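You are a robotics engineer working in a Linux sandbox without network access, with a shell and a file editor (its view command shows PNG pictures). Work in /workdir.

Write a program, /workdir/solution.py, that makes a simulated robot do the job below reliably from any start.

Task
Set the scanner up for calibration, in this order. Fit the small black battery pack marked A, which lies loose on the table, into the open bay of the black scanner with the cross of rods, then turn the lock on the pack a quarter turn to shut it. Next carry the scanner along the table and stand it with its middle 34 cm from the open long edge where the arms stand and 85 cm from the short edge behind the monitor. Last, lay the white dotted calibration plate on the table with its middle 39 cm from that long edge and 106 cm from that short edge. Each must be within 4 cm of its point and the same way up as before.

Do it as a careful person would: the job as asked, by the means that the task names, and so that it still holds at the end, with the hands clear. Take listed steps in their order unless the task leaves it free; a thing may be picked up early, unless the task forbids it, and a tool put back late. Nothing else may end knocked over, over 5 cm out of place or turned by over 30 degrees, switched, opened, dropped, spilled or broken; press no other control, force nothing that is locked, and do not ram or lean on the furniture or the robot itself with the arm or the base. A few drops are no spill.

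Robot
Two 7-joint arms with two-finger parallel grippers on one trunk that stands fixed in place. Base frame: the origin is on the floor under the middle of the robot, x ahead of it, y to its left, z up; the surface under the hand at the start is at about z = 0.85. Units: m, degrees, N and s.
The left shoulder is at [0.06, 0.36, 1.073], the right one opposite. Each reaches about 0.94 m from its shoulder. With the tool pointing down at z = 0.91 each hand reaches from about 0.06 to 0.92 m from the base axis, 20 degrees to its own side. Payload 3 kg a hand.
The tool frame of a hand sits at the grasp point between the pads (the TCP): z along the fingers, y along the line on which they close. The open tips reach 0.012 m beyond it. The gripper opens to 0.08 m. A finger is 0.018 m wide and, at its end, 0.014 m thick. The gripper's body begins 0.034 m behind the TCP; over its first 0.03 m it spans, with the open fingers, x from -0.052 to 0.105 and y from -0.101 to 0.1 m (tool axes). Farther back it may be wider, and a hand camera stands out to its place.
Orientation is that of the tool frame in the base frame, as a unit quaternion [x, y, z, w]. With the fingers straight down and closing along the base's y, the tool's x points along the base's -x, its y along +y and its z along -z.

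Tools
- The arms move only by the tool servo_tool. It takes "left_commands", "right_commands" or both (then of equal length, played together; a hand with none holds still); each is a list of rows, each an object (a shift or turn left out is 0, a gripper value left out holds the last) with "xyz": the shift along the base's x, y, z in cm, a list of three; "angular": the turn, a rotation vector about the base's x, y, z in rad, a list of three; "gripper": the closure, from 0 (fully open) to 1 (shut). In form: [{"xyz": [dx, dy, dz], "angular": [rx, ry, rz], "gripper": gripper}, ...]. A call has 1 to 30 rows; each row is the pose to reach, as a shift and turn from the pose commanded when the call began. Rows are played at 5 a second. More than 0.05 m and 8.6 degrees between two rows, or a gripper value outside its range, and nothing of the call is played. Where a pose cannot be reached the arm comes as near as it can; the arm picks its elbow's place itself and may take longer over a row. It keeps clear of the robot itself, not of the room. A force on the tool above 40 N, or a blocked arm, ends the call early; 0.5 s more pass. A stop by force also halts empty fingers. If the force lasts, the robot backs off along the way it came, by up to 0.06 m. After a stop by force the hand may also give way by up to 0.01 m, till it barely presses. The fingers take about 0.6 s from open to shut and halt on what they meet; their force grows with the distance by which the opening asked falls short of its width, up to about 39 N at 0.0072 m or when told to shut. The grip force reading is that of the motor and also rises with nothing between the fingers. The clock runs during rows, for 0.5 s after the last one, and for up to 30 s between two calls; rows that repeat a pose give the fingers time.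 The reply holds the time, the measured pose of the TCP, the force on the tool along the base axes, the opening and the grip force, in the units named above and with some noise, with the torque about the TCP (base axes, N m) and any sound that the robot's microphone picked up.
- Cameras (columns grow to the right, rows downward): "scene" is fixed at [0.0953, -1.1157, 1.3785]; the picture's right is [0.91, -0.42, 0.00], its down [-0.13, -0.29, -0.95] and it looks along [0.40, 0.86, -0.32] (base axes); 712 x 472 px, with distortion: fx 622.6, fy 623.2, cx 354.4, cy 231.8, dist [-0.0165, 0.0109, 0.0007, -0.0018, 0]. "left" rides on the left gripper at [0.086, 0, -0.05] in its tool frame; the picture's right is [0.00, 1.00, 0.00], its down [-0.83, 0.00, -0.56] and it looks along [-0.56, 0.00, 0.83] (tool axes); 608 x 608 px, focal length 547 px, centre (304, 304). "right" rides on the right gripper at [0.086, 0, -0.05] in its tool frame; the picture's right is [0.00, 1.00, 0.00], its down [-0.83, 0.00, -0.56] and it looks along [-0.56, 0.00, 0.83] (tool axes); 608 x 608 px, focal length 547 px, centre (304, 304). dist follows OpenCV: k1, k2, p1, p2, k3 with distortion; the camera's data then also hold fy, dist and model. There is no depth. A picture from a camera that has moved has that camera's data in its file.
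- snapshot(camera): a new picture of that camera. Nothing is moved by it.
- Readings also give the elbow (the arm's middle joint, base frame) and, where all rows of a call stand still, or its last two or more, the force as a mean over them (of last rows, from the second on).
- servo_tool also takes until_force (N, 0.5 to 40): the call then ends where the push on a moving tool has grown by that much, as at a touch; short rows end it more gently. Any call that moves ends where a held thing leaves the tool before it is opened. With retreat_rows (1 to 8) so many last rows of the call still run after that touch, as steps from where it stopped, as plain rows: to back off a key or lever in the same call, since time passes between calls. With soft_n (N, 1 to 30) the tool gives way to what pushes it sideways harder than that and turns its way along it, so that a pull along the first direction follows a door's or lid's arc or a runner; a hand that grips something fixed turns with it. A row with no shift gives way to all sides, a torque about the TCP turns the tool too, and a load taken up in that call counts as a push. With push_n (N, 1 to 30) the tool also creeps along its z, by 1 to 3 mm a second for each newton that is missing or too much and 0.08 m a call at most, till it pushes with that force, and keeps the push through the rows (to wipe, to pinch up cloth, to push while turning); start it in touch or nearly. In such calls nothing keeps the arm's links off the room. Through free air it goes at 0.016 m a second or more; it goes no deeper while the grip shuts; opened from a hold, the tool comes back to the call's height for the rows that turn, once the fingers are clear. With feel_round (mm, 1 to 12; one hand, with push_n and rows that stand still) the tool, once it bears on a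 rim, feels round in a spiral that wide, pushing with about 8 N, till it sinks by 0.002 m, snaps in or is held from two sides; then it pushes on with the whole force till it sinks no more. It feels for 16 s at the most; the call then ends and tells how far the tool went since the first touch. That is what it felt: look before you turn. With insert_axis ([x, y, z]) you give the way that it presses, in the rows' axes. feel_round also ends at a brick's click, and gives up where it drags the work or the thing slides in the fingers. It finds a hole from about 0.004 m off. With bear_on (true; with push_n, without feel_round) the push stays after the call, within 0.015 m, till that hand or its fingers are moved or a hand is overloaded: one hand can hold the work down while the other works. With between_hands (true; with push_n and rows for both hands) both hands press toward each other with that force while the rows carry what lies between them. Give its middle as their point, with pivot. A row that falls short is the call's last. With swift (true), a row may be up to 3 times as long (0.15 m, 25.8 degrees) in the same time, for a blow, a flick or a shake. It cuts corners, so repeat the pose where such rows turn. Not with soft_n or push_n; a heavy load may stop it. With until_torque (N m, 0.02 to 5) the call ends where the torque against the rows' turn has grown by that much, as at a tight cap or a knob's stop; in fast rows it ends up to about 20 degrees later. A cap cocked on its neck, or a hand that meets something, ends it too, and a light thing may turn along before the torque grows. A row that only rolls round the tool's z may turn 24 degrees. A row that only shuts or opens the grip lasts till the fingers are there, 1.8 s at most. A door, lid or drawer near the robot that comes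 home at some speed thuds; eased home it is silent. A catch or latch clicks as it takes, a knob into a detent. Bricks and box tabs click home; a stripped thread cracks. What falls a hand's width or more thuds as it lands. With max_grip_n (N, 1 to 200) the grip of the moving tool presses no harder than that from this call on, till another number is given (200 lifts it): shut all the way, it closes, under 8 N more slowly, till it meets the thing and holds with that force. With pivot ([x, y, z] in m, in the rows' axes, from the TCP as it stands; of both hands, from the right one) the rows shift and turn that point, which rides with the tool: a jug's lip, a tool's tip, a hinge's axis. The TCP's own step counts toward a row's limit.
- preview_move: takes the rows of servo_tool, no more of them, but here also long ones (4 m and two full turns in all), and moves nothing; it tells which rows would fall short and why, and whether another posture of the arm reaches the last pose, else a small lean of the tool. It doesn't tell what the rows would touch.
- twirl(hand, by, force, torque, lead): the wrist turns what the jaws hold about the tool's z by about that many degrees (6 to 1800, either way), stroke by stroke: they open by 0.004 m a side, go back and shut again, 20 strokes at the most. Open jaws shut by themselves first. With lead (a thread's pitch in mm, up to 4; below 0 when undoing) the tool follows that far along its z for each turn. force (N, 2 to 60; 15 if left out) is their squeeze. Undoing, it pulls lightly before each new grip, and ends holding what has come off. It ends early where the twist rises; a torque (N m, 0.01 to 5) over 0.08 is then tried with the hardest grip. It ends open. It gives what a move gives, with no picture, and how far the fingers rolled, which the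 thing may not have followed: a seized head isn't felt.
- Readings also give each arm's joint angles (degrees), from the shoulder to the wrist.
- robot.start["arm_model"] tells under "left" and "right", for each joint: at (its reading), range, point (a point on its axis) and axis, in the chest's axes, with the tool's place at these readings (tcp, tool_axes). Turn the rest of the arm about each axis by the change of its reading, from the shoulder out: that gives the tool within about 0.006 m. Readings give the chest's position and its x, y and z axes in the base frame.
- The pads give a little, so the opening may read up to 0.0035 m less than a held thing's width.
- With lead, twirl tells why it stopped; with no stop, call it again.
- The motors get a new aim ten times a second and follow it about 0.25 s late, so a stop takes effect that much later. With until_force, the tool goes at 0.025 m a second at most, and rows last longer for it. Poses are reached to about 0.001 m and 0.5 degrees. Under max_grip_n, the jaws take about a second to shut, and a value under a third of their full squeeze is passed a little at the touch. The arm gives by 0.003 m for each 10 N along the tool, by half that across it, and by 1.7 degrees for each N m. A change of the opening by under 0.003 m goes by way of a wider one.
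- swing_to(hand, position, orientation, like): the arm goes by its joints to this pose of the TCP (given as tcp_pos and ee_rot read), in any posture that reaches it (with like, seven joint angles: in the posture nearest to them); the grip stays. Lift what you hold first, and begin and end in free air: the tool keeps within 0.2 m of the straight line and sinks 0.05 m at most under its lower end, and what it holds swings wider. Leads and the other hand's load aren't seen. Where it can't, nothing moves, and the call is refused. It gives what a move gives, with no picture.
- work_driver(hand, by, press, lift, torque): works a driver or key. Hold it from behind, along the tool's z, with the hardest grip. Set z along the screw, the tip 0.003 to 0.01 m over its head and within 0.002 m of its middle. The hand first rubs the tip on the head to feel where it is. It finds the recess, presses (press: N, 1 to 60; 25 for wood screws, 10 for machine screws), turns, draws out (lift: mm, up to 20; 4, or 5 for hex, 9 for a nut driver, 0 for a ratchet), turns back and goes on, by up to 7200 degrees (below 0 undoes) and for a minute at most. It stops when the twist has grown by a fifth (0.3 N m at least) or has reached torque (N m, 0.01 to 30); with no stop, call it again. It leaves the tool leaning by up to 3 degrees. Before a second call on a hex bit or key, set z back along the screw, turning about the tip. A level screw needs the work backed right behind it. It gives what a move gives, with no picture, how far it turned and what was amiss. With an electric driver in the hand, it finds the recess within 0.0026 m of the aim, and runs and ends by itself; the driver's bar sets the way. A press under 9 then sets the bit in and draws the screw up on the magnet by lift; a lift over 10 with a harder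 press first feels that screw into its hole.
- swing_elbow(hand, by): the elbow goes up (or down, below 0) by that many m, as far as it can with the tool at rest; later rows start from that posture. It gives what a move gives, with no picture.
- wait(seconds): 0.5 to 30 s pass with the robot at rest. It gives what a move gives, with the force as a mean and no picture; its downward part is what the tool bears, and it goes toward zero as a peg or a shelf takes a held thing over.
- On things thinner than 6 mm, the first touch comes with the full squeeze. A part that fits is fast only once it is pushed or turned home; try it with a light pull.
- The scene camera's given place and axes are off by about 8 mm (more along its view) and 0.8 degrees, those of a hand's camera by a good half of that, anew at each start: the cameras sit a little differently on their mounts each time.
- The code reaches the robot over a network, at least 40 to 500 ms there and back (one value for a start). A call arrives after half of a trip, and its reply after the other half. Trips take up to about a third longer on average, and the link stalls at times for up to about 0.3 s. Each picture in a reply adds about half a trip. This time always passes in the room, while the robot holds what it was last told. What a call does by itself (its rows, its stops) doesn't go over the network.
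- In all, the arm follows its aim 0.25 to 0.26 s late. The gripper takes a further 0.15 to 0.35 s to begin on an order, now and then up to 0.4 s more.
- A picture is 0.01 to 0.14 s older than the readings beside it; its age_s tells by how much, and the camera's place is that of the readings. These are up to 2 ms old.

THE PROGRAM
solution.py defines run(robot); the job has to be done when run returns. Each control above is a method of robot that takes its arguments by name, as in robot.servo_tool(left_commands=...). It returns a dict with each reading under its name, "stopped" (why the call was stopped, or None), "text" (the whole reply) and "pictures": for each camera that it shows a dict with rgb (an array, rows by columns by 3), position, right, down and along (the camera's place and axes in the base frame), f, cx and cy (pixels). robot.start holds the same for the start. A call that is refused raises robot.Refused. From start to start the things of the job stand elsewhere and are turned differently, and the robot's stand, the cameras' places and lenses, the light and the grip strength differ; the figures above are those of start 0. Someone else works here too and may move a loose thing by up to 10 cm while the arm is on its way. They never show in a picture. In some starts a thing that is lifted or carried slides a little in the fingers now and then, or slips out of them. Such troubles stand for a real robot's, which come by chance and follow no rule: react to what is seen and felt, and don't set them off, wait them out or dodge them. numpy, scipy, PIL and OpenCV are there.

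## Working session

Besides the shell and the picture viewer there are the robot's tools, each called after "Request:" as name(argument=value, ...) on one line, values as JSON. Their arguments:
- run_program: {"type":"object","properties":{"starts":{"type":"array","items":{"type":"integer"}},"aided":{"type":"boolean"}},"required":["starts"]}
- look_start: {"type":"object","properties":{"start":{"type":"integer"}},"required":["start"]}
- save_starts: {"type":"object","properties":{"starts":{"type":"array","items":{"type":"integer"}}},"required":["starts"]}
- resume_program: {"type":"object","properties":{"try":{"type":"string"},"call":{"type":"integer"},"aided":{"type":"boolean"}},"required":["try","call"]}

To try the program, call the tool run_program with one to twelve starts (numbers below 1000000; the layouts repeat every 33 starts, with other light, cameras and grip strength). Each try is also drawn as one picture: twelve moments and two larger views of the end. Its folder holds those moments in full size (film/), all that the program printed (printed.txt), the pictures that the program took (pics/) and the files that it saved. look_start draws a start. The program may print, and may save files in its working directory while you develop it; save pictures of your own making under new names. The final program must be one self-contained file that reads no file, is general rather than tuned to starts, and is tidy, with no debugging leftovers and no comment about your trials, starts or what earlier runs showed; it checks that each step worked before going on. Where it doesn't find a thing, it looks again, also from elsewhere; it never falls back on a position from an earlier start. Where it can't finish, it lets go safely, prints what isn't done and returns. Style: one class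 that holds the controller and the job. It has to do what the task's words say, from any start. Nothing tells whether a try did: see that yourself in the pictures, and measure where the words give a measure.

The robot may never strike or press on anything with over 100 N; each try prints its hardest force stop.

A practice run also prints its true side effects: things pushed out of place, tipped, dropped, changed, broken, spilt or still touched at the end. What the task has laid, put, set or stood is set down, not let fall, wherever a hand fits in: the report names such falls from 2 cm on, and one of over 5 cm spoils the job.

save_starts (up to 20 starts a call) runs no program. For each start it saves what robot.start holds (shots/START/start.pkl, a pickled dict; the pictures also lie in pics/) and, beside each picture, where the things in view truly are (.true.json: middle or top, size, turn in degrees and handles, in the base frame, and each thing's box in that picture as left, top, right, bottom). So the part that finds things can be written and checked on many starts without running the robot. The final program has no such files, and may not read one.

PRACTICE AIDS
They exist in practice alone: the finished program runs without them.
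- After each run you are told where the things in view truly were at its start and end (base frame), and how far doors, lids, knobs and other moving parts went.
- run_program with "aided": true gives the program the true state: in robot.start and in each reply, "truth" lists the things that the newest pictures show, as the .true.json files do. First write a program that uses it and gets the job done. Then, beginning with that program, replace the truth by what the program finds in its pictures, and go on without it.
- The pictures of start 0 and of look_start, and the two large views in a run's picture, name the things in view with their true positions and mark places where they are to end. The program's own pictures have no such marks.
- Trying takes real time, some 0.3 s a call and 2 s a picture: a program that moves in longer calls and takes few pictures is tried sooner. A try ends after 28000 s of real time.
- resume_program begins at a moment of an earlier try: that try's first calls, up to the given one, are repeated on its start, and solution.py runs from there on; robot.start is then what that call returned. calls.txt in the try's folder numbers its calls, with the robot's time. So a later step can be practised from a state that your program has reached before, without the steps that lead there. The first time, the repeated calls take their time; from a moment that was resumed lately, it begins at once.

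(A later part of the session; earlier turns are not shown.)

View /workdir/pics/a.png

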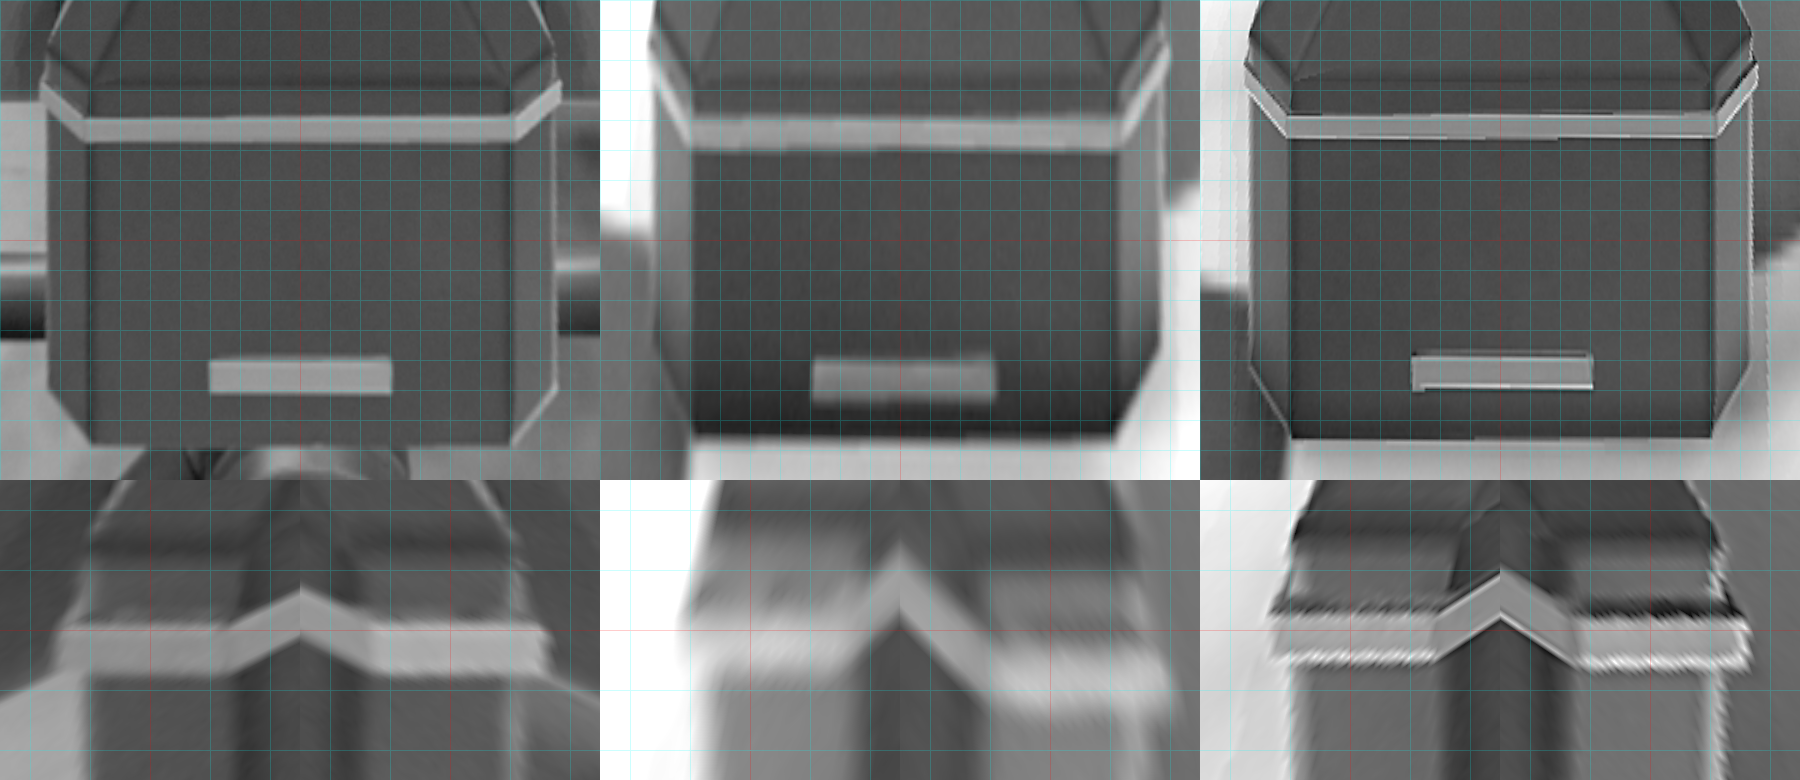

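```bash
cd /workdir && wc -l main.py && cat main.py
```

```text
703 main.py
"""Fit and lock the scanner's battery pack, then bring the scanner and the plate to their points.

Poses are 4 x 4 matrices in the base frame; lengths are in m and angles in degrees.
"""
import itertools
from collections import namedtuple

import cv2
import numpy as np
from scipy.ndimage import uniform_filter1d
from scipy.optimize import least_squares
from scipy.spatial.transform import Rotation


# ---------------------------------------------------------------------------- geometry

def frame(xyz=(0, 0, 0), yaw=0.0, pitch=0.0):
    """The pose at xyz, turned by yaw about z and then by pitch about its own x."""
    pose = np.eye(4)
    pose[:3, :3] = Rotation.from_euler("xz", [pitch, yaw], degrees=True).as_matrix()
    pose[:3, 3] = xyz
    return pose


def twist(six):
    """The pose given by a shift and a rotation vector (rad)."""
    pose = np.eye(4)
    pose[:3, :3] = Rotation.from_rotvec(six[3:]).as_matrix()
    pose[:3, 3] = six[:3]
    return pose


def downward(xyz=(0, 0, 0), yaw=0.0):
    """The tool at xyz with its fingers down; at yaw 0 its camera looks toward +x."""
    return frame(xyz, yaw) @ np.diag([-1.0, 1.0, -1.0, 1.0])


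def raised(pose, height):
    return frame((0, 0, height)) @ pose


def at_height(pose, z):
    return raised(pose, z - pose[2, 3])


def apply(pose, points):
    return np.asarray(points, float) @ pose[:3, :3].T + pose[:3, 3]


def heading(vector):
    return np.degrees(np.arctan2(vector[1], vector[0]))


def wrapped(angle, around=0.0):
    return (angle - around + 180) % 360 - 180 + around


def gap(a, b):
    """The distance and the angle between two poses."""
    turn = Rotation.from_matrix(a[:3, :3].T @ b[:3, :3]).magnitude()
    return np.linalg.norm(a[:3, 3] - b[:3, 3]), np.degrees(turn)


def near(a, b, distance, angle):
    apart, turned = gap(a, b)
    return apart < distance and turned < angle


def lean_and_yaw(tool):
    """Split a tool's orientation into its lean from the vertical (rotation vector) and its yaw."""
    axis = np.cross([0, 0, -1.0], tool[:3, 2])
    sine = np.linalg.norm(axis)
    lean = axis / max(sine, 1e-9) * np.arctan2(sine, -tool[2, 2])
    return lean, heading(-Rotation.from_rotvec(-lean).apply(tool[:3, 0]))


def leaned(tool, lean):
    """The tool turned about its own point by a rotation vector in the base axes."""
    pose = tool.copy()
    pose[:3, :3] = Rotation.from_rotvec(lean).as_matrix() @ tool[:3, :3]
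    return pose


inverse = np.linalg.inv

# ---------------------------------------------------------------------------- the robot

LEFT, RIGHT = "left", "right"
SHOULDER = {LEFT: np.array([0.06, 0.36, 1.073]), RIGHT: np.array([0.06, -0.36, 1.073])}
WRIST_SENSE = {LEFT: 1, RIGHT: -1}      # the tool's yaw for each degree of the last joint
WRIST_MIDDLE = -45.0                    # the middle of that joint's range
WRIST_REACH = 0.705                     # from shoulder to wrist, short of a stretched arm
HAND_LENGTH, WRIST_OFFSET = 0.207, 0.088
OPENING, FINGERTIP = 0.08, 0.012
HAND_CAMERA = np.array([[0, -0.8271, -0.5621, 0.086], [1, 0, 0, 0],
                        [0, -0.5621, 0.8271, -0.05], [0, 0, 0, 1]])

# ---------------------------------------------------------------------------- the things

# Table frame: its origin is on the table top, where the two edges of the task meet;
# x runs in from the long edge and -y runs in from the short edge.
TABLE_Z = 0.85
SCANNER_POINT, PLATE_POINT = (0.34, -0.85, 0), (0.39, -1.06, 0)
BANNER_FAR_SIDE, BANNER_END = 0.30, -0.33      # the white banner printed on the table top
TRAVEL_Z = TABLE_Z + 0.225                      # a hand with the pack passes over everything

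# Pack frame: its origin is the middle of the underside, +y is the end with the contacts.
PACK_SIZE = np.array([0.036, 0.05, 0.03])
PACK_GRIP = downward((0, 0, 0.024), -90)
LOCK_PIVOT = (0, -0.011, 0.03)
LOCK_SHUT = -90.0                               # the wing's turn from its open position
WING_GRIP = downward((0, 0, 0.016), -90)

# Scanner frame: its origin is on the table under its middle, +y runs from the rods to the bay.
SEAT = frame((0, 0.0508, 0.105))                # the pack's pose when it is home
HANDLE_GRIP = frame((0, -0.0075, 0.097), pitch=-11) @ downward(yaw=-90)
HANDLE_WIDTH = 0.035

# Plate frame: its origin is the middle of the dotted face.
PLATE_Z = TABLE_Z + 0.016

# ---------------------------------------------------------------------------- vision

View = namedtuple("View", "layers pose matrix")
Mark = namedtuple("Mark", "pose layer image scale")


def box(x, y, width, height):
    return [(x + a * width / 2, y + b * height / 2) for a, b in ((-1, -1), (1, -1), (1, 1), (-1, 1))]


def disc(x, y, radius):
    return [(x + radius * np.cos(a), y + radius * np.sin(a)) for a in np.linspace(0, 2 * np.pi, 32)]


def draw_mark(pose, layer, size, light, dark=(), scale=0.25):
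    """A flat pattern on a thing, drawn from polygons. Size, polygons and scale are in mm."""
    fine = 8
    pixels = np.round(np.array(size) / scale).astype(int)
    image = np.zeros(pixels[::-1] * fine, np.float32)
    for value, polygons in ((1, light), (0, dark)):
        for polygon in polygons:
            corners = (np.array(polygon) / scale + pixels / 2) * fine - 0.5
            cv2.fillPoly(image, [np.round(corners).astype(np.int32)], value)
    return Mark(pose, layer, cv2.resize(image, tuple(pixels), interpolation=cv2.INTER_AREA), scale / 1000)


LETTER = draw_mark(
    frame((0, 0.0075, 0.03)), "grey", (18, 18),
    [[(-5.9, -6), (-1.4, 6), (1.4, 6), (5.9, -6), (3.4, -6), (2.3, -2.9), (-2.3, -2.9), (-3.4, -6)]],
    [[(-1.7, -1), (1.7, -1), (0, 4.1)]])
NOTCH = draw_mark(frame((0, 0.025, 0.005), 180, 90), "grey", (18, 6), [box(0, 0, 12, 2.2)])
STRIPE = draw_mark(frame((0, 0.006, 0.012)), "grey", (4, 8), [box(0, 0, 1.2, 6)])
CONTACTS = draw_mark(frame((0, 0.0672, 0.1055)), "gold", (26, 26), [box(x, 0, 3, 7) for x in (-8, 0, 8)])
ROD_DOTS = [draw_mark(frame((x, -0.0632, 0.1005)), "grey", (13, 13), [disc(0, 0, 4.7)])
            for x in (-0.079, 0.079)]
PLATE_FACE = draw_mark(
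    frame(), "spots", (150, 150),
    [disc(12.85 * column, 13.3 * row - 27, 2.6) for column in range(-4, 5) for row in range(6)], scale=1.0)


def make_view(picture, mount):
    """A picture's layers (grey, and how golden) with the pose of the camera that took it."""
    red, green, blue = np.moveaxis(picture["rgb"].astype(np.float32), 2, 0)
    pose = np.eye(4)
    pose[:3] = np.column_stack([picture[key] for key in ("right", "down", "along", "position")])
    matrix = np.array([[picture["f"], 0, picture["cx"] - 0.5], [0, picture["f"], picture["cy"] - 0.5], [0, 0, 1]])
    grey = (green + blue) / 2
    filled = cv2.morphologyEx(grey, cv2.MORPH_CLOSE, np.ones((25, 25), np.uint8))
    layers = {"grey": grey, "light": np.maximum(red, grey), "gold": np.maximum(np.minimum(red, green) - blue, 0),
              "spots": np.clip(filled - grey, 10, 70)}
    return View(layers, pose @ mount, matrix)


def project(view, points):
    pixels = apply(inverse(view.pose), points) @ view.matrix.T
    return pixels[..., :2] / np.maximum(pixels[..., 2:], 1e-6)


def on_level(view, pixels, z):
    """Where the rays through these pixels meet the level z."""
    pixels = np.atleast_2d(pixels)
    rays = np.column_stack([pixels, np.ones(len(pixels))]) @ inverse(view.matrix).T @ view.pose[:3, :3].T
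    return view.pose[:3, 3] + rays * (z - view.pose[2, 3]) / np.minimum(rays[:, 2:], -1e-3)


def plane_map(plane, size, scale):
    """The 4 x 3 matrix from a pixel of a flattened picture to its point in the base frame."""
    return plane @ np.array([[scale, 0, -scale * (size[0] - 1) / 2], [0, scale, -scale * (size[1] - 1) / 2],
                             [0, 0, 0], [0, 0, 1]])


def flatten(view, layer, plane, size, scale, border=cv2.BORDER_REPLICATE):
    """The picture as it lies on the xy plane of a pose, centred on its origin."""
    warp = view.matrix @ (inverse(view.pose) @ plane_map(plane, size, scale))[:3]
    return cv2.warpPerspective(view.layers[layer], warp, (int(size[0]), int(size[1])),
                               flags=cv2.INTER_LINEAR | cv2.WARP_INVERSE_MAP, borderMode=border,
                               borderValue=np.nan)


def blurred(image, sigma):
    return cv2.GaussianBlur(image, (0, 0), sigma)


def normalised(image, noise=0.0):
    image = image - image.mean()
    return image / np.sqrt(np.sum(image ** 2) + image.size * noise ** 2 + 1e-9)


def correlate(image, pattern, noise=2.0):
    """The best normalised correlation of a pattern with an image, and its shift from the centre."""
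    ones = np.ones_like(pattern)
    total = cv2.matchTemplate(image, ones, cv2.TM_CCORR)
    spread = cv2.matchTemplate(image * image, ones, cv2.TM_CCORR) - total ** 2 / ones.size
    scores = cv2.matchTemplate(image, normalised(pattern), cv2.TM_CCORR)
    _, score, _, corner = cv2.minMaxLoc(scores / np.sqrt(np.maximum(spread, 0) + ones.size * noise ** 2))
    return score, corner - (np.array(scores.shape[::-1]) - 1) / 2


def search(view, mark, guess, radius, turns=(0,)):
    """Shift and turn a thing in the plane of its mark till the mark fits: (score, pose)."""
    scale = 2 * mark.scale
    pattern = blurred(cv2.resize(mark.image, None, fx=0.5, fy=0.5, interpolation=cv2.INTER_AREA), 0.9)
    size = np.array(pattern.shape[::-1])
    plane = guess @ mark.pose
    image = blurred(flatten(view, mark.layer, plane, size + 2 * int(radius / scale), scale), 0.7)
    found = []
    for turn in turns:
        turning = cv2.getRotationMatrix2D((size - 1) / 2, -float(turn), 1)
        score, shift = correlate(image, cv2.warpAffine(pattern, turning, size))
        found.append((score, plane @ frame((*shift * scale, 0), turn) @ inverse(mark.pose)))
    return max(found, key=lambda item: item[0])


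def search_level(view, mark, z, turns=range(0, 360, 10)):
    """Search a whole picture for a thing that stands upright on the level z: (score, pose)."""
    level = z + mark.pose[2, 3]
    middle = on_level(view, view.matrix[:2, 2], level)[0]
    radius = min(0.3, 0.9 * (view.pose[2, 3] - level))
    return search(view, mark, frame((*middle[:2], z)), radius, turns)


def misfit(view, mark, pose, sigma=1.6):
    """The difference between a mark and what the picture shows where it should be."""
    seen = flatten(view, mark.layer, pose @ mark.pose, mark.image.shape[::-1], mark.scale)
    return (normalised(blurred(seen, sigma)) - normalised(blurred(mark.image, sigma))).ravel()


def likeness(view, mark, pose):
    return 1 - np.sum(misfit(view, mark, pose) ** 2) / 2


def refine(view, marks, pose, free=(0, 1, 5)):
    """Fit a thing's pose to its marks; free names the shifts (0 to 2) and turns (3 to 5) to fit."""
    centre = frame(marks[0].pose[:3, 3])
    units = np.array([1e-3] * 3 + [1e-2] * 3)

    def moved(values):
        six = np.zeros(6)
        six[list(free)] = values
        return pose @ centre @ twist(six * units) @ inverse(centre)

    def residual(values, sigma):
        return np.concatenate([misfit(view, mark, moved(values), sigma) for mark in marks])

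    def slopes(values, sigma):
        return np.column_stack([(residual(values + step, sigma) - residual(values - step, sigma)) / 0.3
                                for step in 0.15 * np.eye(len(free))])

    values = np.zeros(len(free))
    for sigma in (4.0, 1.6):
        values = least_squares(residual, values, slopes, args=(sigma,), max_nfev=15, ftol=1e-4).x
    return moved(values)


def fit_rods(view, anchor, scanner):
    """Turn the scanner about a mark already found till the dots on its rods fit too, or None."""
    turned = [scanner @ anchor.pose @ frame(yaw=turn) @ inverse(anchor.pose) for turn in np.arange(-9, 9.1, 0.75)]
    scanner = max(turned, key=lambda pose: sum(search(view, dot, pose, 0.0015)[0] for dot in ROD_DOTS))
    dots = [dot for dot in ROD_DOTS if search(view, dot, scanner, 0.003)[0] > 0.7]
    return (len(dots), refine(view, [anchor] + dots, scanner)) if dots else (0, None)


def see_empty_scanner(view):
    score, scanner = search_level(view, CONTACTS, TABLE_Z, range(0, 180, 6))
    if score < 0.7:
        return None
    scanner = refine(view, [CONTACTS], scanner)
    reverse = scanner @ CONTACTS.pose @ frame(yaw=180) @ inverse(CONTACTS.pose)
    return max((fit_rods(view, CONTACTS, pose) for pose in (scanner, reverse)), key=lambda item: item[0])[1]


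def see_pack(view, z=TABLE_Z):
    score, pack = search_level(view, LETTER, z)
    if score < 0.7:
        return None
    pack = refine(view, [LETTER], pack)
    return pack if likeness(view, LETTER, pack) > 0.8 else None


def see_loaded_scanner(view):
    pack = see_pack(view, TABLE_Z + SEAT[2, 3])
    if pack is None:
        return None
    return fit_rods(view, LETTER._replace(pose=SEAT @ LETTER.pose), pack @ inverse(SEAT))[1]


def see_held_pack(view, guess):
    """The pack between the fingers, where it may have slid and tipped since the guess."""
    _, pack = search(view, LETTER, guess, 0.02)
    pivot = frame(LETTER.pose[:3, 3])
    tipped = [pack @ pivot @ frame(pitch=pitch) @ inverse(pivot) for pitch in range(-24, 25, 2)]
    pack = max(tipped, key=lambda pose: likeness(view, NOTCH, pose) + likeness(view, LETTER, pose))
    pack = refine(view, [NOTCH, LETTER], pack, free=(0, 1, 2, 3, 5))
    return pack if likeness(view, LETTER, pack) > 0.8 else None


def see_wing(view, pack):
    """The turn of the lock's wing from its open position, or None."""
    score, turn = max((search(view, STRIPE, pack @ frame(LOCK_PIVOT, turn), 0.001)[0], turn)
                      for turn in range(-110, 21, 2))
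    return turn if score > 0.6 else None


def see_plate(view):
    score, plate = search_level(view, PLATE_FACE, PLATE_Z, range(0, 180, 2))
    return plate if score > 0.6 else None


def see_table(view):
    """The table's frame, from the far side and the end of its white banner, or None."""
    size, scale = 400, 0.002
    middle = on_level(view, view.matrix[:2, 2], TABLE_Z)[0]
    level = np.percentile(view.layers["grey"], 92)

    def border(white, dark):
        """The length and the column of the longest border with broad white before it and dark after."""
        before = uniform_filter1d(white * 1.0, 75, origin=37, mode="constant")
        lengths = ((before > 0.5) & np.roll(white, 1, 1) & np.roll(white, 8, 1)
                   & np.roll(dark, -1, 1) & np.roll(dark, -12, 1)).sum(axis=0) * scale
        lengths = np.convolve(lengths, [0.25, 0.5, 0.25], "same")
        return lengths.max(), lengths.argmax()

    found = []
    for yaw in np.arange(-20, 20.1, 0.25):
        image = flatten(view, "light", frame(middle, yaw), (size, size), scale, cv2.BORDER_CONSTANT)
        white, dark = image > 0.65 * level, image < 0.55 * level
        length, column = border(white, dark)
        band = slice(max(column - 100, 0), column + 1)
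        breadth, row = border(white[:, band].T, dark[:, band].T)
        found.append((length + breadth, breadth, yaw, column, row))
< truncated lines 354-403 >
...print(moved[i], moved[j], plane, radius)
                   for i, j in itertools.combinations(range(len(views)), 2)}
        for loss in ("soft_l1", "cauchy"):
            six = least_squares(residual, six, loss=loss, x_scale=1e-3, args=(matches,)).x
    return twist(six) if np.sum(np.abs(residual(six, matches)) < 3) > 100 else None


# ---------------------------------------------------------------------------- the job

class ScannerSetup:
    """The controller and the job. A step that meets a setback raises RuntimeError and is tried anew."""

    def __init__(self, robot):
        self.robot = robot
        self.readings = robot.start
        self.mount = {LEFT: np.eye(4), RIGHT: np.eye(4)}
        self.table = self.scanner = self.pack = self.plate = None

    # ------------------------------------------------------------------------ moving

    def tool(self, hand):
        pose = frame(self.readings[f"{hand}_tcp_pos"])
        pose[:3, :3] = Rotation.from_quat(self.readings[f"{hand}_ee_rot"]).as_matrix()
        return pose

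    def width(self, hand):
        return self.readings[f"{hand}_width"]

    def play(self, hand, rows, **options):
        """Play rows on one hand; returns why the call was stopped, or None."""
        self.readings = self.robot.servo_tool(**{f"{hand}_commands": rows}, **options)
        return self.readings["stopped"]

    def grip(self, hand, opening, force=200):
        closure = float(np.clip(1 - opening / OPENING, 0, 1))
        self.play(hand, [{"gripper": closure}] * 3, max_grip_n=force)
        return self.width(hand)

    def weight(self, hand):
        self.readings = self.robot.wait(seconds=1.0)
        return -self.readings[f"{hand}_mean force"][2]

    @staticmethod
    def bearing(hand, pose):
        return heading(pose[:3, 3] - SHOULDER[hand])

    @staticmethod
    def stretch(hand, tool):
        """The distance from the shoulder to the wrist that this pose of the tool needs."""
        behind = tool[:3, 3] - HAND_LENGTH * tool[:3, 2] - SHOULDER[hand]
        along = behind @ tool[:3, 2]
        return np.hypot(along, np.sqrt(behind @ behind - along ** 2) - WRIST_OFFSET)

    def within_reach(self, hand, tool):
        """The pose with the fingers pointing outward as far as the arm's length demands."""
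        axis = -frame(yaw=self.bearing(hand, tool))[:3, 1]
        poses = [leaned(tool, axis * np.radians(angle)) for angle in range(0, 41)]
        return next((pose for pose in poses if self.stretch(hand, pose) <= WRIST_REACH), poses[-1])

    def path(self, hand, target, speed, turn_speed):
        """Poses along a straight, eased way to the target, turning the way that the wrist can go."""
        start = self.tool(hand)
        (lean, yaw), (end_lean, end_yaw) = lean_and_yaw(start), lean_and_yaw(target)
        wrist = self.readings[f"{hand}_joint angles"][6]
        yaw = wrapped(yaw, self.bearing(hand, start) + WRIST_SENSE[hand] * wrist)
        middle = self.bearing(hand, target) + WRIST_SENSE[hand] * WRIST_MIDDLE
        end_yaw = wrapped(end_yaw, middle + np.clip(yaw - middle, -6, 6))
        distance = gap(start, target)[0]
        angle = np.hypot(end_yaw - yaw, np.degrees(np.linalg.norm(end_lean - lean)))
        count = int(np.ceil(5 * max(distance / speed, angle / turn_speed))) + 2
        steps = np.minimum(np.minimum(np.arange(count) + 1, count - np.arange(count)), 3)
        return [leaned(downward(start[:3, 3] + part * (target[:3, 3] - start[:3, 3]), yaw + part * (end_yaw - yaw)),
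                       lean + part * (end_lean - lean)) for part in np.cumsum(steps) / steps.sum()]

    def glide(self, hand, target, speed=0.18, turn_speed=38.0, **options):
        """Go straight toward a pose; returns why the move was stopped, or None."""
        poses = self.path(hand, target, speed, turn_speed) + [target]
        for first in range(0, len(poses), 22):
            start = self.tool(hand)
            rows = [{"xyz": (100 * (pose[:3, 3] - start[:3, 3])).tolist(),
                     "angular": Rotation.from_matrix(pose[:3, :3] @ start[:3, :3].T).as_rotvec().tolist()}
                    for pose in poses[first:first + 22]]
            stopped = self.play(hand, rows, **options)
            if stopped:
                return stopped
        return None

    def move(self, hand, target, tolerance=0.01, **options):
        """Go to a pose through free air, and correct till the tool is there."""
        for _ in range(3):
            stopped = self.glide(hand, target, **options)
            if stopped:
                raise RuntimeError(stopped)
            if near(self.tool(hand), target, tolerance, 600 * tolerance):
                return
        if not near(self.tool(hand), target, tolerance + 0.002, 600 * tolerance + 1.5):
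            raise RuntimeError(f"the {hand} hand does not reach its pose")

    def rise(self, hand, z=TRAVEL_Z):
        if self.tool(hand)[2, 3] < z - 0.01:
            self.move(hand, self.within_reach(hand, at_height(self.tool(hand), z)), speed=0.12)

    def travel(self, hand, target, tolerance=0.01):
        """Go to a pose in the air by way of a height that clears the things on the table."""
        if not near(at_height(self.tool(hand), 0), at_height(target, 0), 0.015, 20):
            self.rise(hand)
            if target[2, 3] < TRAVEL_Z - 0.01:
                self.move(hand, self.within_reach(hand, at_height(target, TRAVEL_Z)), 0.03)
        self.move(hand, self.within_reach(hand, target), tolerance)

    def park(self, hand):
        self.travel(hand, downward((0.45, SHOULDER[hand][1], TRAVEL_Z + 0.1)))

    # ------------------------------------------------------------------------ looking

    def look(self, hand):
        return make_view(self.robot.snapshot(camera=hand)["pictures"][hand], self.mount[hand])

    def look_at(self, hand, point, yaw, height=0.33, lean=0.0):
        """Take a picture that has the point in its middle, from so high over the table."""
        tool = downward(yaw=yaw) @ twist([0, 0, 0, 0, np.radians(lean), 0])
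        camera = tool @ HAND_CAMERA
        distance = (point[2] - TABLE_Z - height - camera[2, 3]) / camera[2, 2]
        tool[:3, 3] = point - camera[:3, 3] - distance * camera[:3, 2]
        self.travel(hand, tool, 0.03)
        self.play(hand, [{}] * 2)
        return self.look(hand)

    def find(self, hand, see, name, points):
        """Look at one place after another, and from several sides, till the thing is seen."""
        for turn, point in itertools.product((0, -35, 35), points):
            pose = see(self.look_at(hand, np.asarray(point), turn))
            if pose is not None:
                return pose
        raise RuntimeError(f"the {name} is not to be seen")

    def places(self, last, z, spots):
        """Where to look for a thing: where it was last seen, then at these spots of the table."""
        points = [] if last is None else [(*last[:2, 3], z)]
        return points + [(*apply(self.table, (*spot, 0))[:2], z) for spot in spots]

    def hover(self, hand, see, pose, above):
        """Bring the hand over a thing and look again, following it till it is seen to stay put."""
        for _ in range(4):
            self.travel(hand, above(pose))
            view = self.look(hand)
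            before, pose = pose, see(view)
            if pose is None:
                raise RuntimeError("the thing is no longer where it was seen")
            if near(before, pose, 0.012, 8):
                return pose, view
        raise RuntimeError("the thing does not stay put")

    def survey(self):
        """Find the table's edges and calibrate the left camera on the print of the table top."""
        self.park(RIGHT)
        self.mount[LEFT] = np.eye(4)
        corner = self.look_at(LEFT, np.array([0.64, 0.33, TABLE_Z]), 0, 0.38, 10)
        self.table = see_table(corner)
        if self.table is None:
            raise RuntimeError("the table's banner is not to be seen")
        middle = apply(self.table, (0.21, -0.68, 0))
        views = [self.look_at(LEFT, middle, *angles) for angles in (
            (0, 0.225, 30), (65, 0.225, 10), (0, 0.225, -5), (-75, 0.225, 0), (-150, 0.225, 15))]
        mount = fit_mount(views + [corner], frame(middle))
        if mount is None:
            raise RuntimeError("the camera's views of the table do not agree")
        self.mount[LEFT] = mount
        self.table = see_table(corner._replace(pose=corner.pose @ mount))

    # ------------------------------------------------------------------------ the pack

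    def find_scanner(self, see):
        spots = [(0.36, -0.43), (0.25, -0.4), (0.36, -0.65), (0.36, -0.85)]
        self.scanner = self.find(LEFT, see, "scanner", self.places(self.scanner, TABLE_Z + 0.1, spots))

    @staticmethod
    def over_bay(scanner):
        return at_height(scanner @ SEAT @ PACK_GRIP, TRAVEL_Z)

    def pick_pack(self):
        spots = [(0.24, -0.7), (0.24, -0.45), (0.42, -0.7), (0.42, -0.4), (0.3, -0.95)]
        self.pack = self.find(LEFT, see_pack, "pack", self.places(self.pack, TABLE_Z, spots))
        self.grip(LEFT, 0.07)
        self.pack, _ = self.hover(LEFT, see_pack, self.pack, lambda pack: raised(pack @ PACK_GRIP, 0.05))
        grasp = self.pack @ PACK_GRIP
        self.move(LEFT, raised(grasp, 0.035), 0.002)
        self.move(LEFT, grasp, 0.001, until_force=6)
        if abs(self.grip(LEFT, 0) - PACK_SIZE[0]) > 0.003:
            raise RuntimeError("the fingers missed the pack")

    def insert_pack(self):
        self.scanner, view = self.hover(LEFT, see_empty_scanner, self.scanner, self.over_bay)
        for height in (0.03, 0.02, 0.02):
            pack = see_held_pack(view, self.tool(LEFT) @ inverse(PACK_GRIP))
            if pack is None:
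                raise RuntimeError("the pack is not seen in the fingers")
            held = inverse(pack) @ self.tool(LEFT)
            self.move(LEFT, raised(self.scanner @ SEAT @ held, height), 0.0005, speed=0.06)
            view = self.look(LEFT)
            score, scanner = search(view, CONTACTS, self.scanner, 0.005)
            if score < 0.7:
                raise RuntimeError("the bay is no longer under the pack")
            self.scanner = refine(view, [CONTACTS], scanner, free=(0, 1))
        home = self.scanner @ SEAT @ held
        self.glide(LEFT, raised(home, -0.004), speed=0.008, until_force=5)
        print("touch", self.tool(LEFT)[:3, 3] - home[:3, 3])
        self.play(LEFT, [{}] * 10, push_n=10)
        print("pushed", self.tool(LEFT)[:3, 3] - home[:3, 3])
        if self.tool(LEFT)[2, 3] > home[2, 3] + 0.003:
            self.play(LEFT, [{}] * 10, push_n=10, feel_round=3)
            print("felt", self.tool(LEFT)[:3, 3] - home[:3, 3])
        self.grip(LEFT, 0.06)
        self.move(LEFT, raised(self.tool(LEFT), 0.04), speed=0.05)

    def fit_pack(self):
        self.find_scanner(see_empty_scanner)
        if self.width(LEFT) < 0.03 or self.readings["left_grip_force"] < 10:
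            self.pick_pack()
        self.insert_pack()

    def shut_lock(self):
        self.scanner, view = self.hover(LEFT, see_loaded_scanner, self.scanner, self.over_bay)
        pack = self.scanner @ SEAT
        turn = see_wing(view, pack)
        self.grip(LEFT, 0.022)
        grasp = pack @ frame(LOCK_PIVOT, turn) @ WING_GRIP
        if wrapped(lean_and_yaw(grasp)[1] - self.bearing(LEFT, grasp), 90) > 90:
            grasp = grasp @ frame(yaw=180)
        self.travel(LEFT, raised(grasp, 0.02), 0.001)
        self.look(LEFT)
        self.move(LEFT, grasp, 0.001, speed=0.02, until_force=5)
        if not 0.002 < self.grip(LEFT, 0, 20) < 0.008:
            raise RuntimeError("the fingers missed the lock")
        self.glide(LEFT, self.tool(LEFT) @ frame(yaw=turn - LOCK_SHUT + 3), turn_speed=20, until_torque=0.3)
        self.grip(LEFT, 0.022)
        self.move(LEFT, raised(self.tool(LEFT), 0.03), speed=0.05)
        self.scanner, view = self.hover(LEFT, see_loaded_scanner, self.scanner, self.over_bay)
        see_wing(view, self.scanner @ SEAT)

    # ------------------------------------------------------------------------ the scanner

    def carry_scanner(self):
        self.grip(LEFT, 0.058)
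        self.scanner, _ = self.hover(LEFT, see_loaded_scanner, self.scanner, self.over_bay)
        grasp = self.scanner @ HANDLE_GRIP
        self.move(LEFT, self.within_reach(LEFT, raised(grasp, 0.11)))
        self.move(LEFT, raised(grasp, 0.06), 0.001, speed=0.08)
        self.look(LEFT)
        self.move(LEFT, grasp, 0.001, until_force=5)
        if abs(self.grip(LEFT, 0) - HANDLE_WIDTH) > 0.004:
            raise RuntimeError("the fingers missed the handle")
        self.look(LEFT)
        self.move(LEFT, raised(grasp, 0.03), speed=0.04)
        if self.weight(LEFT) < 6:
            raise RuntimeError("the scanner did not come up")
        goal = frame(apply(self.table, SCANNER_POINT))
        goal = goal @ frame(yaw=self.bearing(LEFT, goal) + 90)
        while self.stretch(LEFT, raised(goal @ HANDLE_GRIP, 0.05)) > WRIST_REACH + 0.005:
            goal = goal @ frame((0, 0.001, 0))
        self.move(LEFT, raised(goal @ HANDLE_GRIP, 0.03), speed=0.1, turn_speed=30)
        self.look(LEFT)
        self.glide(LEFT, raised(goal @ HANDLE_GRIP, -0.008), speed=0.015, until_force=7)
        self.grip(LEFT, 0.058)
        self.move(LEFT, raised(self.tool(LEFT), 0.06), until_force=8)
        self.scanner = goal
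        self.scanner, _ = self.hover(LEFT, see_loaded_scanner, self.scanner, self.over_bay)
        self.park(LEFT)

    # ------------------------------------------------------------------------ the plate

    def lay_plate(self):
        spots = [(0.32, -1.17), (0.2, -1.2), (0.45, -1.17)]
        goal = apply(self.table, PLATE_POINT)
        self.plate = self.find(RIGHT, see_plate, "plate", self.places(self.plate, PLATE_Z, spots))
        way = np.append((goal - self.plate[:3, 3])[:2], 0)
        lead = 0.02 * way / np.linalg.norm(way)
        self.grip(RIGHT, 0)
        touch = self.within_reach(RIGHT, downward(self.plate[:3, 3] + lead + (0, 0, FINGERTIP), 50))
        self.travel(RIGHT, raised(touch, 0.03))
        self.look(RIGHT)
        self.glide(RIGHT, raised(touch, -0.006), speed=0.015, until_force=4)
        self.glide(RIGHT, raised(self.tool(RIGHT), -0.003), speed=0.005)
        print("press", self.weight(RIGHT))
        self.glide(RIGHT, frame(way) @ self.tool(RIGHT), speed=0.04)
        self.rise(RIGHT)
        self.plate = self.find(RIGHT, see_plate, "plate", [goal])
        self.park(RIGHT)

    def run(self):
        for step in (self.survey, self.fit_pack, self.shut_lock, self.carry_scanner, self.lay_plate):
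            for _ in range(3):
                try:
                    step()
                    break
                except RuntimeError as setback:
                    print(f"{step.__name__}: {setback}")
            else:
                return


def run(robot):
    ScannerSetup(robot).run()
```

```bash
cd /workdir && for f in dev/wrap.py dev/lg.sh dev/edit.py dev/mont.py dev/t3.py; do echo "=== $f"; cat $f; done; ls runs; ls dev
```

```text
=== dev/wrap.py


# ======== development wrapper
import pickle as _pk, time as _tm, functools as _ft
_G={'n':0,'T':{},'t':0}
_LOG=open('log.txt','w')
_print=print
def _log(*a): _print(*a,file=_LOG,flush=True)
def print(*a): _log('PRINT',*a); _print(*[str(x)[:150] for x in a])
np.set_printoptions(precision=4,suppress=True,linewidth=200)
def _truth(o):
    for t in o.get('truth') or []:
        n=t['name']
        if n in('laser scanner','battery pack','calibration plate','scanner battery lock','scanning table middle'):
            old=_G['T'].get(n); _G['T'][n]=t
            if n=='scanner battery lock':
                if not old or old['now']!=t['now']: _log('      TRUE lock',t['now'])
            elif old!=t: _log('      TRUE',n,t.get('centre',t.get('top')),t['yaw'],t.get('tilt'))
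class _R:
    def __init__(s,r): s._r=r; s.start=r.start; s.Refused=r.Refused; _truth(r.start)
    def __getattr__(s,name):
        def f(**k):
            _G['n']+=1
            o=getattr(s._r,name)(**k)
            if name=='snapshot':
                _truth(o); c=k['camera']; p=dict(o['pictures'][c]); p['truth']=dict(_G['T']); p['mount']=_G['job'].mount.get(c); p['tool']=_G['job'].tool(c) if c!='scene' else None
                _pk.dump(p,open(f"v{_G['n']:03d}.pkl",'wb')); _log(f"#{_G['n']} snap {c}")
            elif 'time' in o:
                h='right' if 'right_commands' in k or k.get('hand')=='right' else 'left' if name!='wait' else _G.get('h','left'); _G['h']=h
                ex=[l for l in o['text'].split('\n') if not l.startswith(('left_','right_','chest','time','left joints','right joints'))]
                T=frame(o[h+'_tcp_pos']); T[:3,:3]=Rotation.from_quat(o[h+'_ee_rot']).as_matrix(); l,y=lean_and_yaw(T)
                _log(f"#{_G['n']} t={o['time']} {name[:5]} {h[0]}{len(k.get(h+'_commands',[]))} {o[h+'_tcp_pos']} y{y:.1f} l{np.degrees(np.linalg.norm(l)):.1f} F{o.get(h+'_mean force',o[h+'_force'])} Tz{o[h+'_ft_torque'][2]} w{o[h+'_width']} q{[round(x) for x in o[h+'_joint angles']]}",{a:b for a,b in k.items() if 'commands' not in a} or '',ex or '')
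                _truth(o)
            else: _log(f"#{_G['n']} {name}",o['text'])
            return o
        return f
def _wrap(name,thing,off):
    fn=globals()[name]
    @_ft.wraps(fn)
    def f(*a,**k):
        t0=_tm.process_time(); r=fn(*a,**k); dt=_tm.process_time()-t0; e=''
        if isinstance(r,np.ndarray) and r.shape==(4,4):
            t=_G['T'].get(thing); c=apply(r,off)
            if t: e=f"err {np.round((c-t.get('centre',t.get('top')))*1000,1)} {wrapped(heading(r[:3,0])-t['yaw']):.1f}"
            _log(f"   SEE {name} {c} yaw {heading(r[:3,0]):.1f} tilt {np.degrees(np.arccos(min(1,r[2,2]))):.1f} {e} ({dt:.1f}s)")
        else: _log(f"   SEE {name} {r} ({dt:.1f}s)")
        return r
    globals()[name]=f
for _a in [('see_empty_scanner','laser scanner',(0,0,.089)),('see_loaded_scanner','laser scanner',(0,0,.089)),('see_pack','battery pack',(0,0,.015)),('see_held_pack','battery pack',(0,0,.015)),
           ('see_plate','calibration plate',(0,0,-.008)),('see_table','scanning table middle',(.385,-.9,0)),('see_wing','',(0,0,0)),('fit_mount','',(0,0,0))]:
    if _a[0] in globals(): _wrap(*_a)
def run(robot):
    _G['job']=ScannerSetup(_R(robot)); _G['job'].run()
=== dev/lg.sh
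#!/bin/bash
# compact log of the newest run of a start
cat $(ls -d /workdir/runs/*_start$1 | tail -1)/log.txt | sed 's/ q\[[^]]*\]//; s/, /,/g; s/ servo / /; s/; the commanded pose.*//; s/the force on the tool changed by as much as was asked/TOUCH/' | grep -v "snap \|l2 .*F\|r2 .*F" | cut -c1-220
=== dev/edit.py
import re
def put(name,text,path='main.py'):
    """replace a top-level function or a method (with decorators left alone)"""
    s=open(path).read()
    m=re.search(r'^( *)def '+name+r'\(',s,re.M); ind=len(m.group(1))
    lines=s[m.start():].split('\n'); n=1
    while n<len(lines) and (not lines[n].strip() or len(lines[n])-len(lines[n].lstrip())>ind): n+=1
    while not lines[n-1].strip(): n-=1
    open(path,'w').write(s[:m.start()]+text.strip('\n')+'\n'+'\n'.join(lines[n:]))
def sub(a,b,path='main.py'):
    s=open(path).read(); assert s.count(a)==1,(s.count(a),a); open(path,'w').write(s.replace(a,b))
=== dev/mont.py
import sys,pickle,numpy as np
from PIL import Image
out=sys.argv[1]; cols=int(sys.argv[2]); fs=sys.argv[3:]
ims=[]
for f in fs:
    a=pickle.load(open(f,'rb'))['rgb'] if f.endswith('pkl') else np.array(Image.open(f).convert('RGB'))
    ims.append(Image.fromarray((255*(a/255.)**0.65).astype('uint8')))
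w=max(i.width for i in ims);h=max(i.height for i in ims)
W=Image.new('RGB',(cols*w,-(-len(ims)//cols)*h))
for k,i in enumerate(ims): W.paste(i,((k%cols)*w,(k//cols)*h))
if W.width>1900: W=W.resize((1900,W.height*1900//W.width),Image.LANCZOS)
W.save(out)
=== dev/t3.py
import pickle,sys; sys.path[:0]=['.','dev']
from main import *
np.set_printoptions(precision=4,suppress=True)
def V(f,m=None):
    p=pickle.load(open(f,'rb')); return p,make_view(p,p['mount'] if m is None else m)
def show(v,T,w,h,k=15):
    im=flatten(v,'grey',T,(w*k,h*k),1e-3/k)[::-1]; o=cv2.cvtColor((255*np.clip(im/160,0,1)**.7).astype('uint8'),cv2.COLOR_GRAY2BGR); g=o.copy()
    for t in range(-40,40,2):
        cv2.line(g,(int(w*k/2+t*k),0),(int(w*k/2+t*k),999),(255,255,0) if t else (0,0,255)); cv2.line(g,(0,int(h*k/2+t*k)),(999,int(h*k/2+t*k)),(255,255,0) if t else (0,0,255))
    return cv2.addWeighted(o,.8,g,.2,0)
if __name__=='__main__':
    m0=twist(np.load('dev/m0.npy')[:6])
    p,v=V('runs/007_start3/v036.pkl'); g=p['tool']@inverse(PACK_GRIP)@frame((0,0,.0009))
    L=[(v,g),(V('runs/007_start3/v030.pkl')[1],frame((.6,.1,.85))),(V('runs/004_start0/s03.pkl',m0)[1],frame((.6,.1,.85)))]
    cv2.imwrite('pics/a.png',np.hstack([np.vstack([show(v,g@frame((0,.025,.014),180,90),40,32),np.hstack([show(v,g@frame((s*.0162,.0232,.022),180-s*45,90),10,10,30) for s in(1,-1)])]) for v,g in L]))
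003_start0
004_start0
005_start0
006_start3
007_start3
ba0.py
base.py
cal0.py
clear.py
crop.py
e1.py
e2.py
e3.py
edit.py
lg.sh
m0.npy
map.py
marks.py
mont.py
side.py
t1.py
t2.py
t3.py
wrap.py
```

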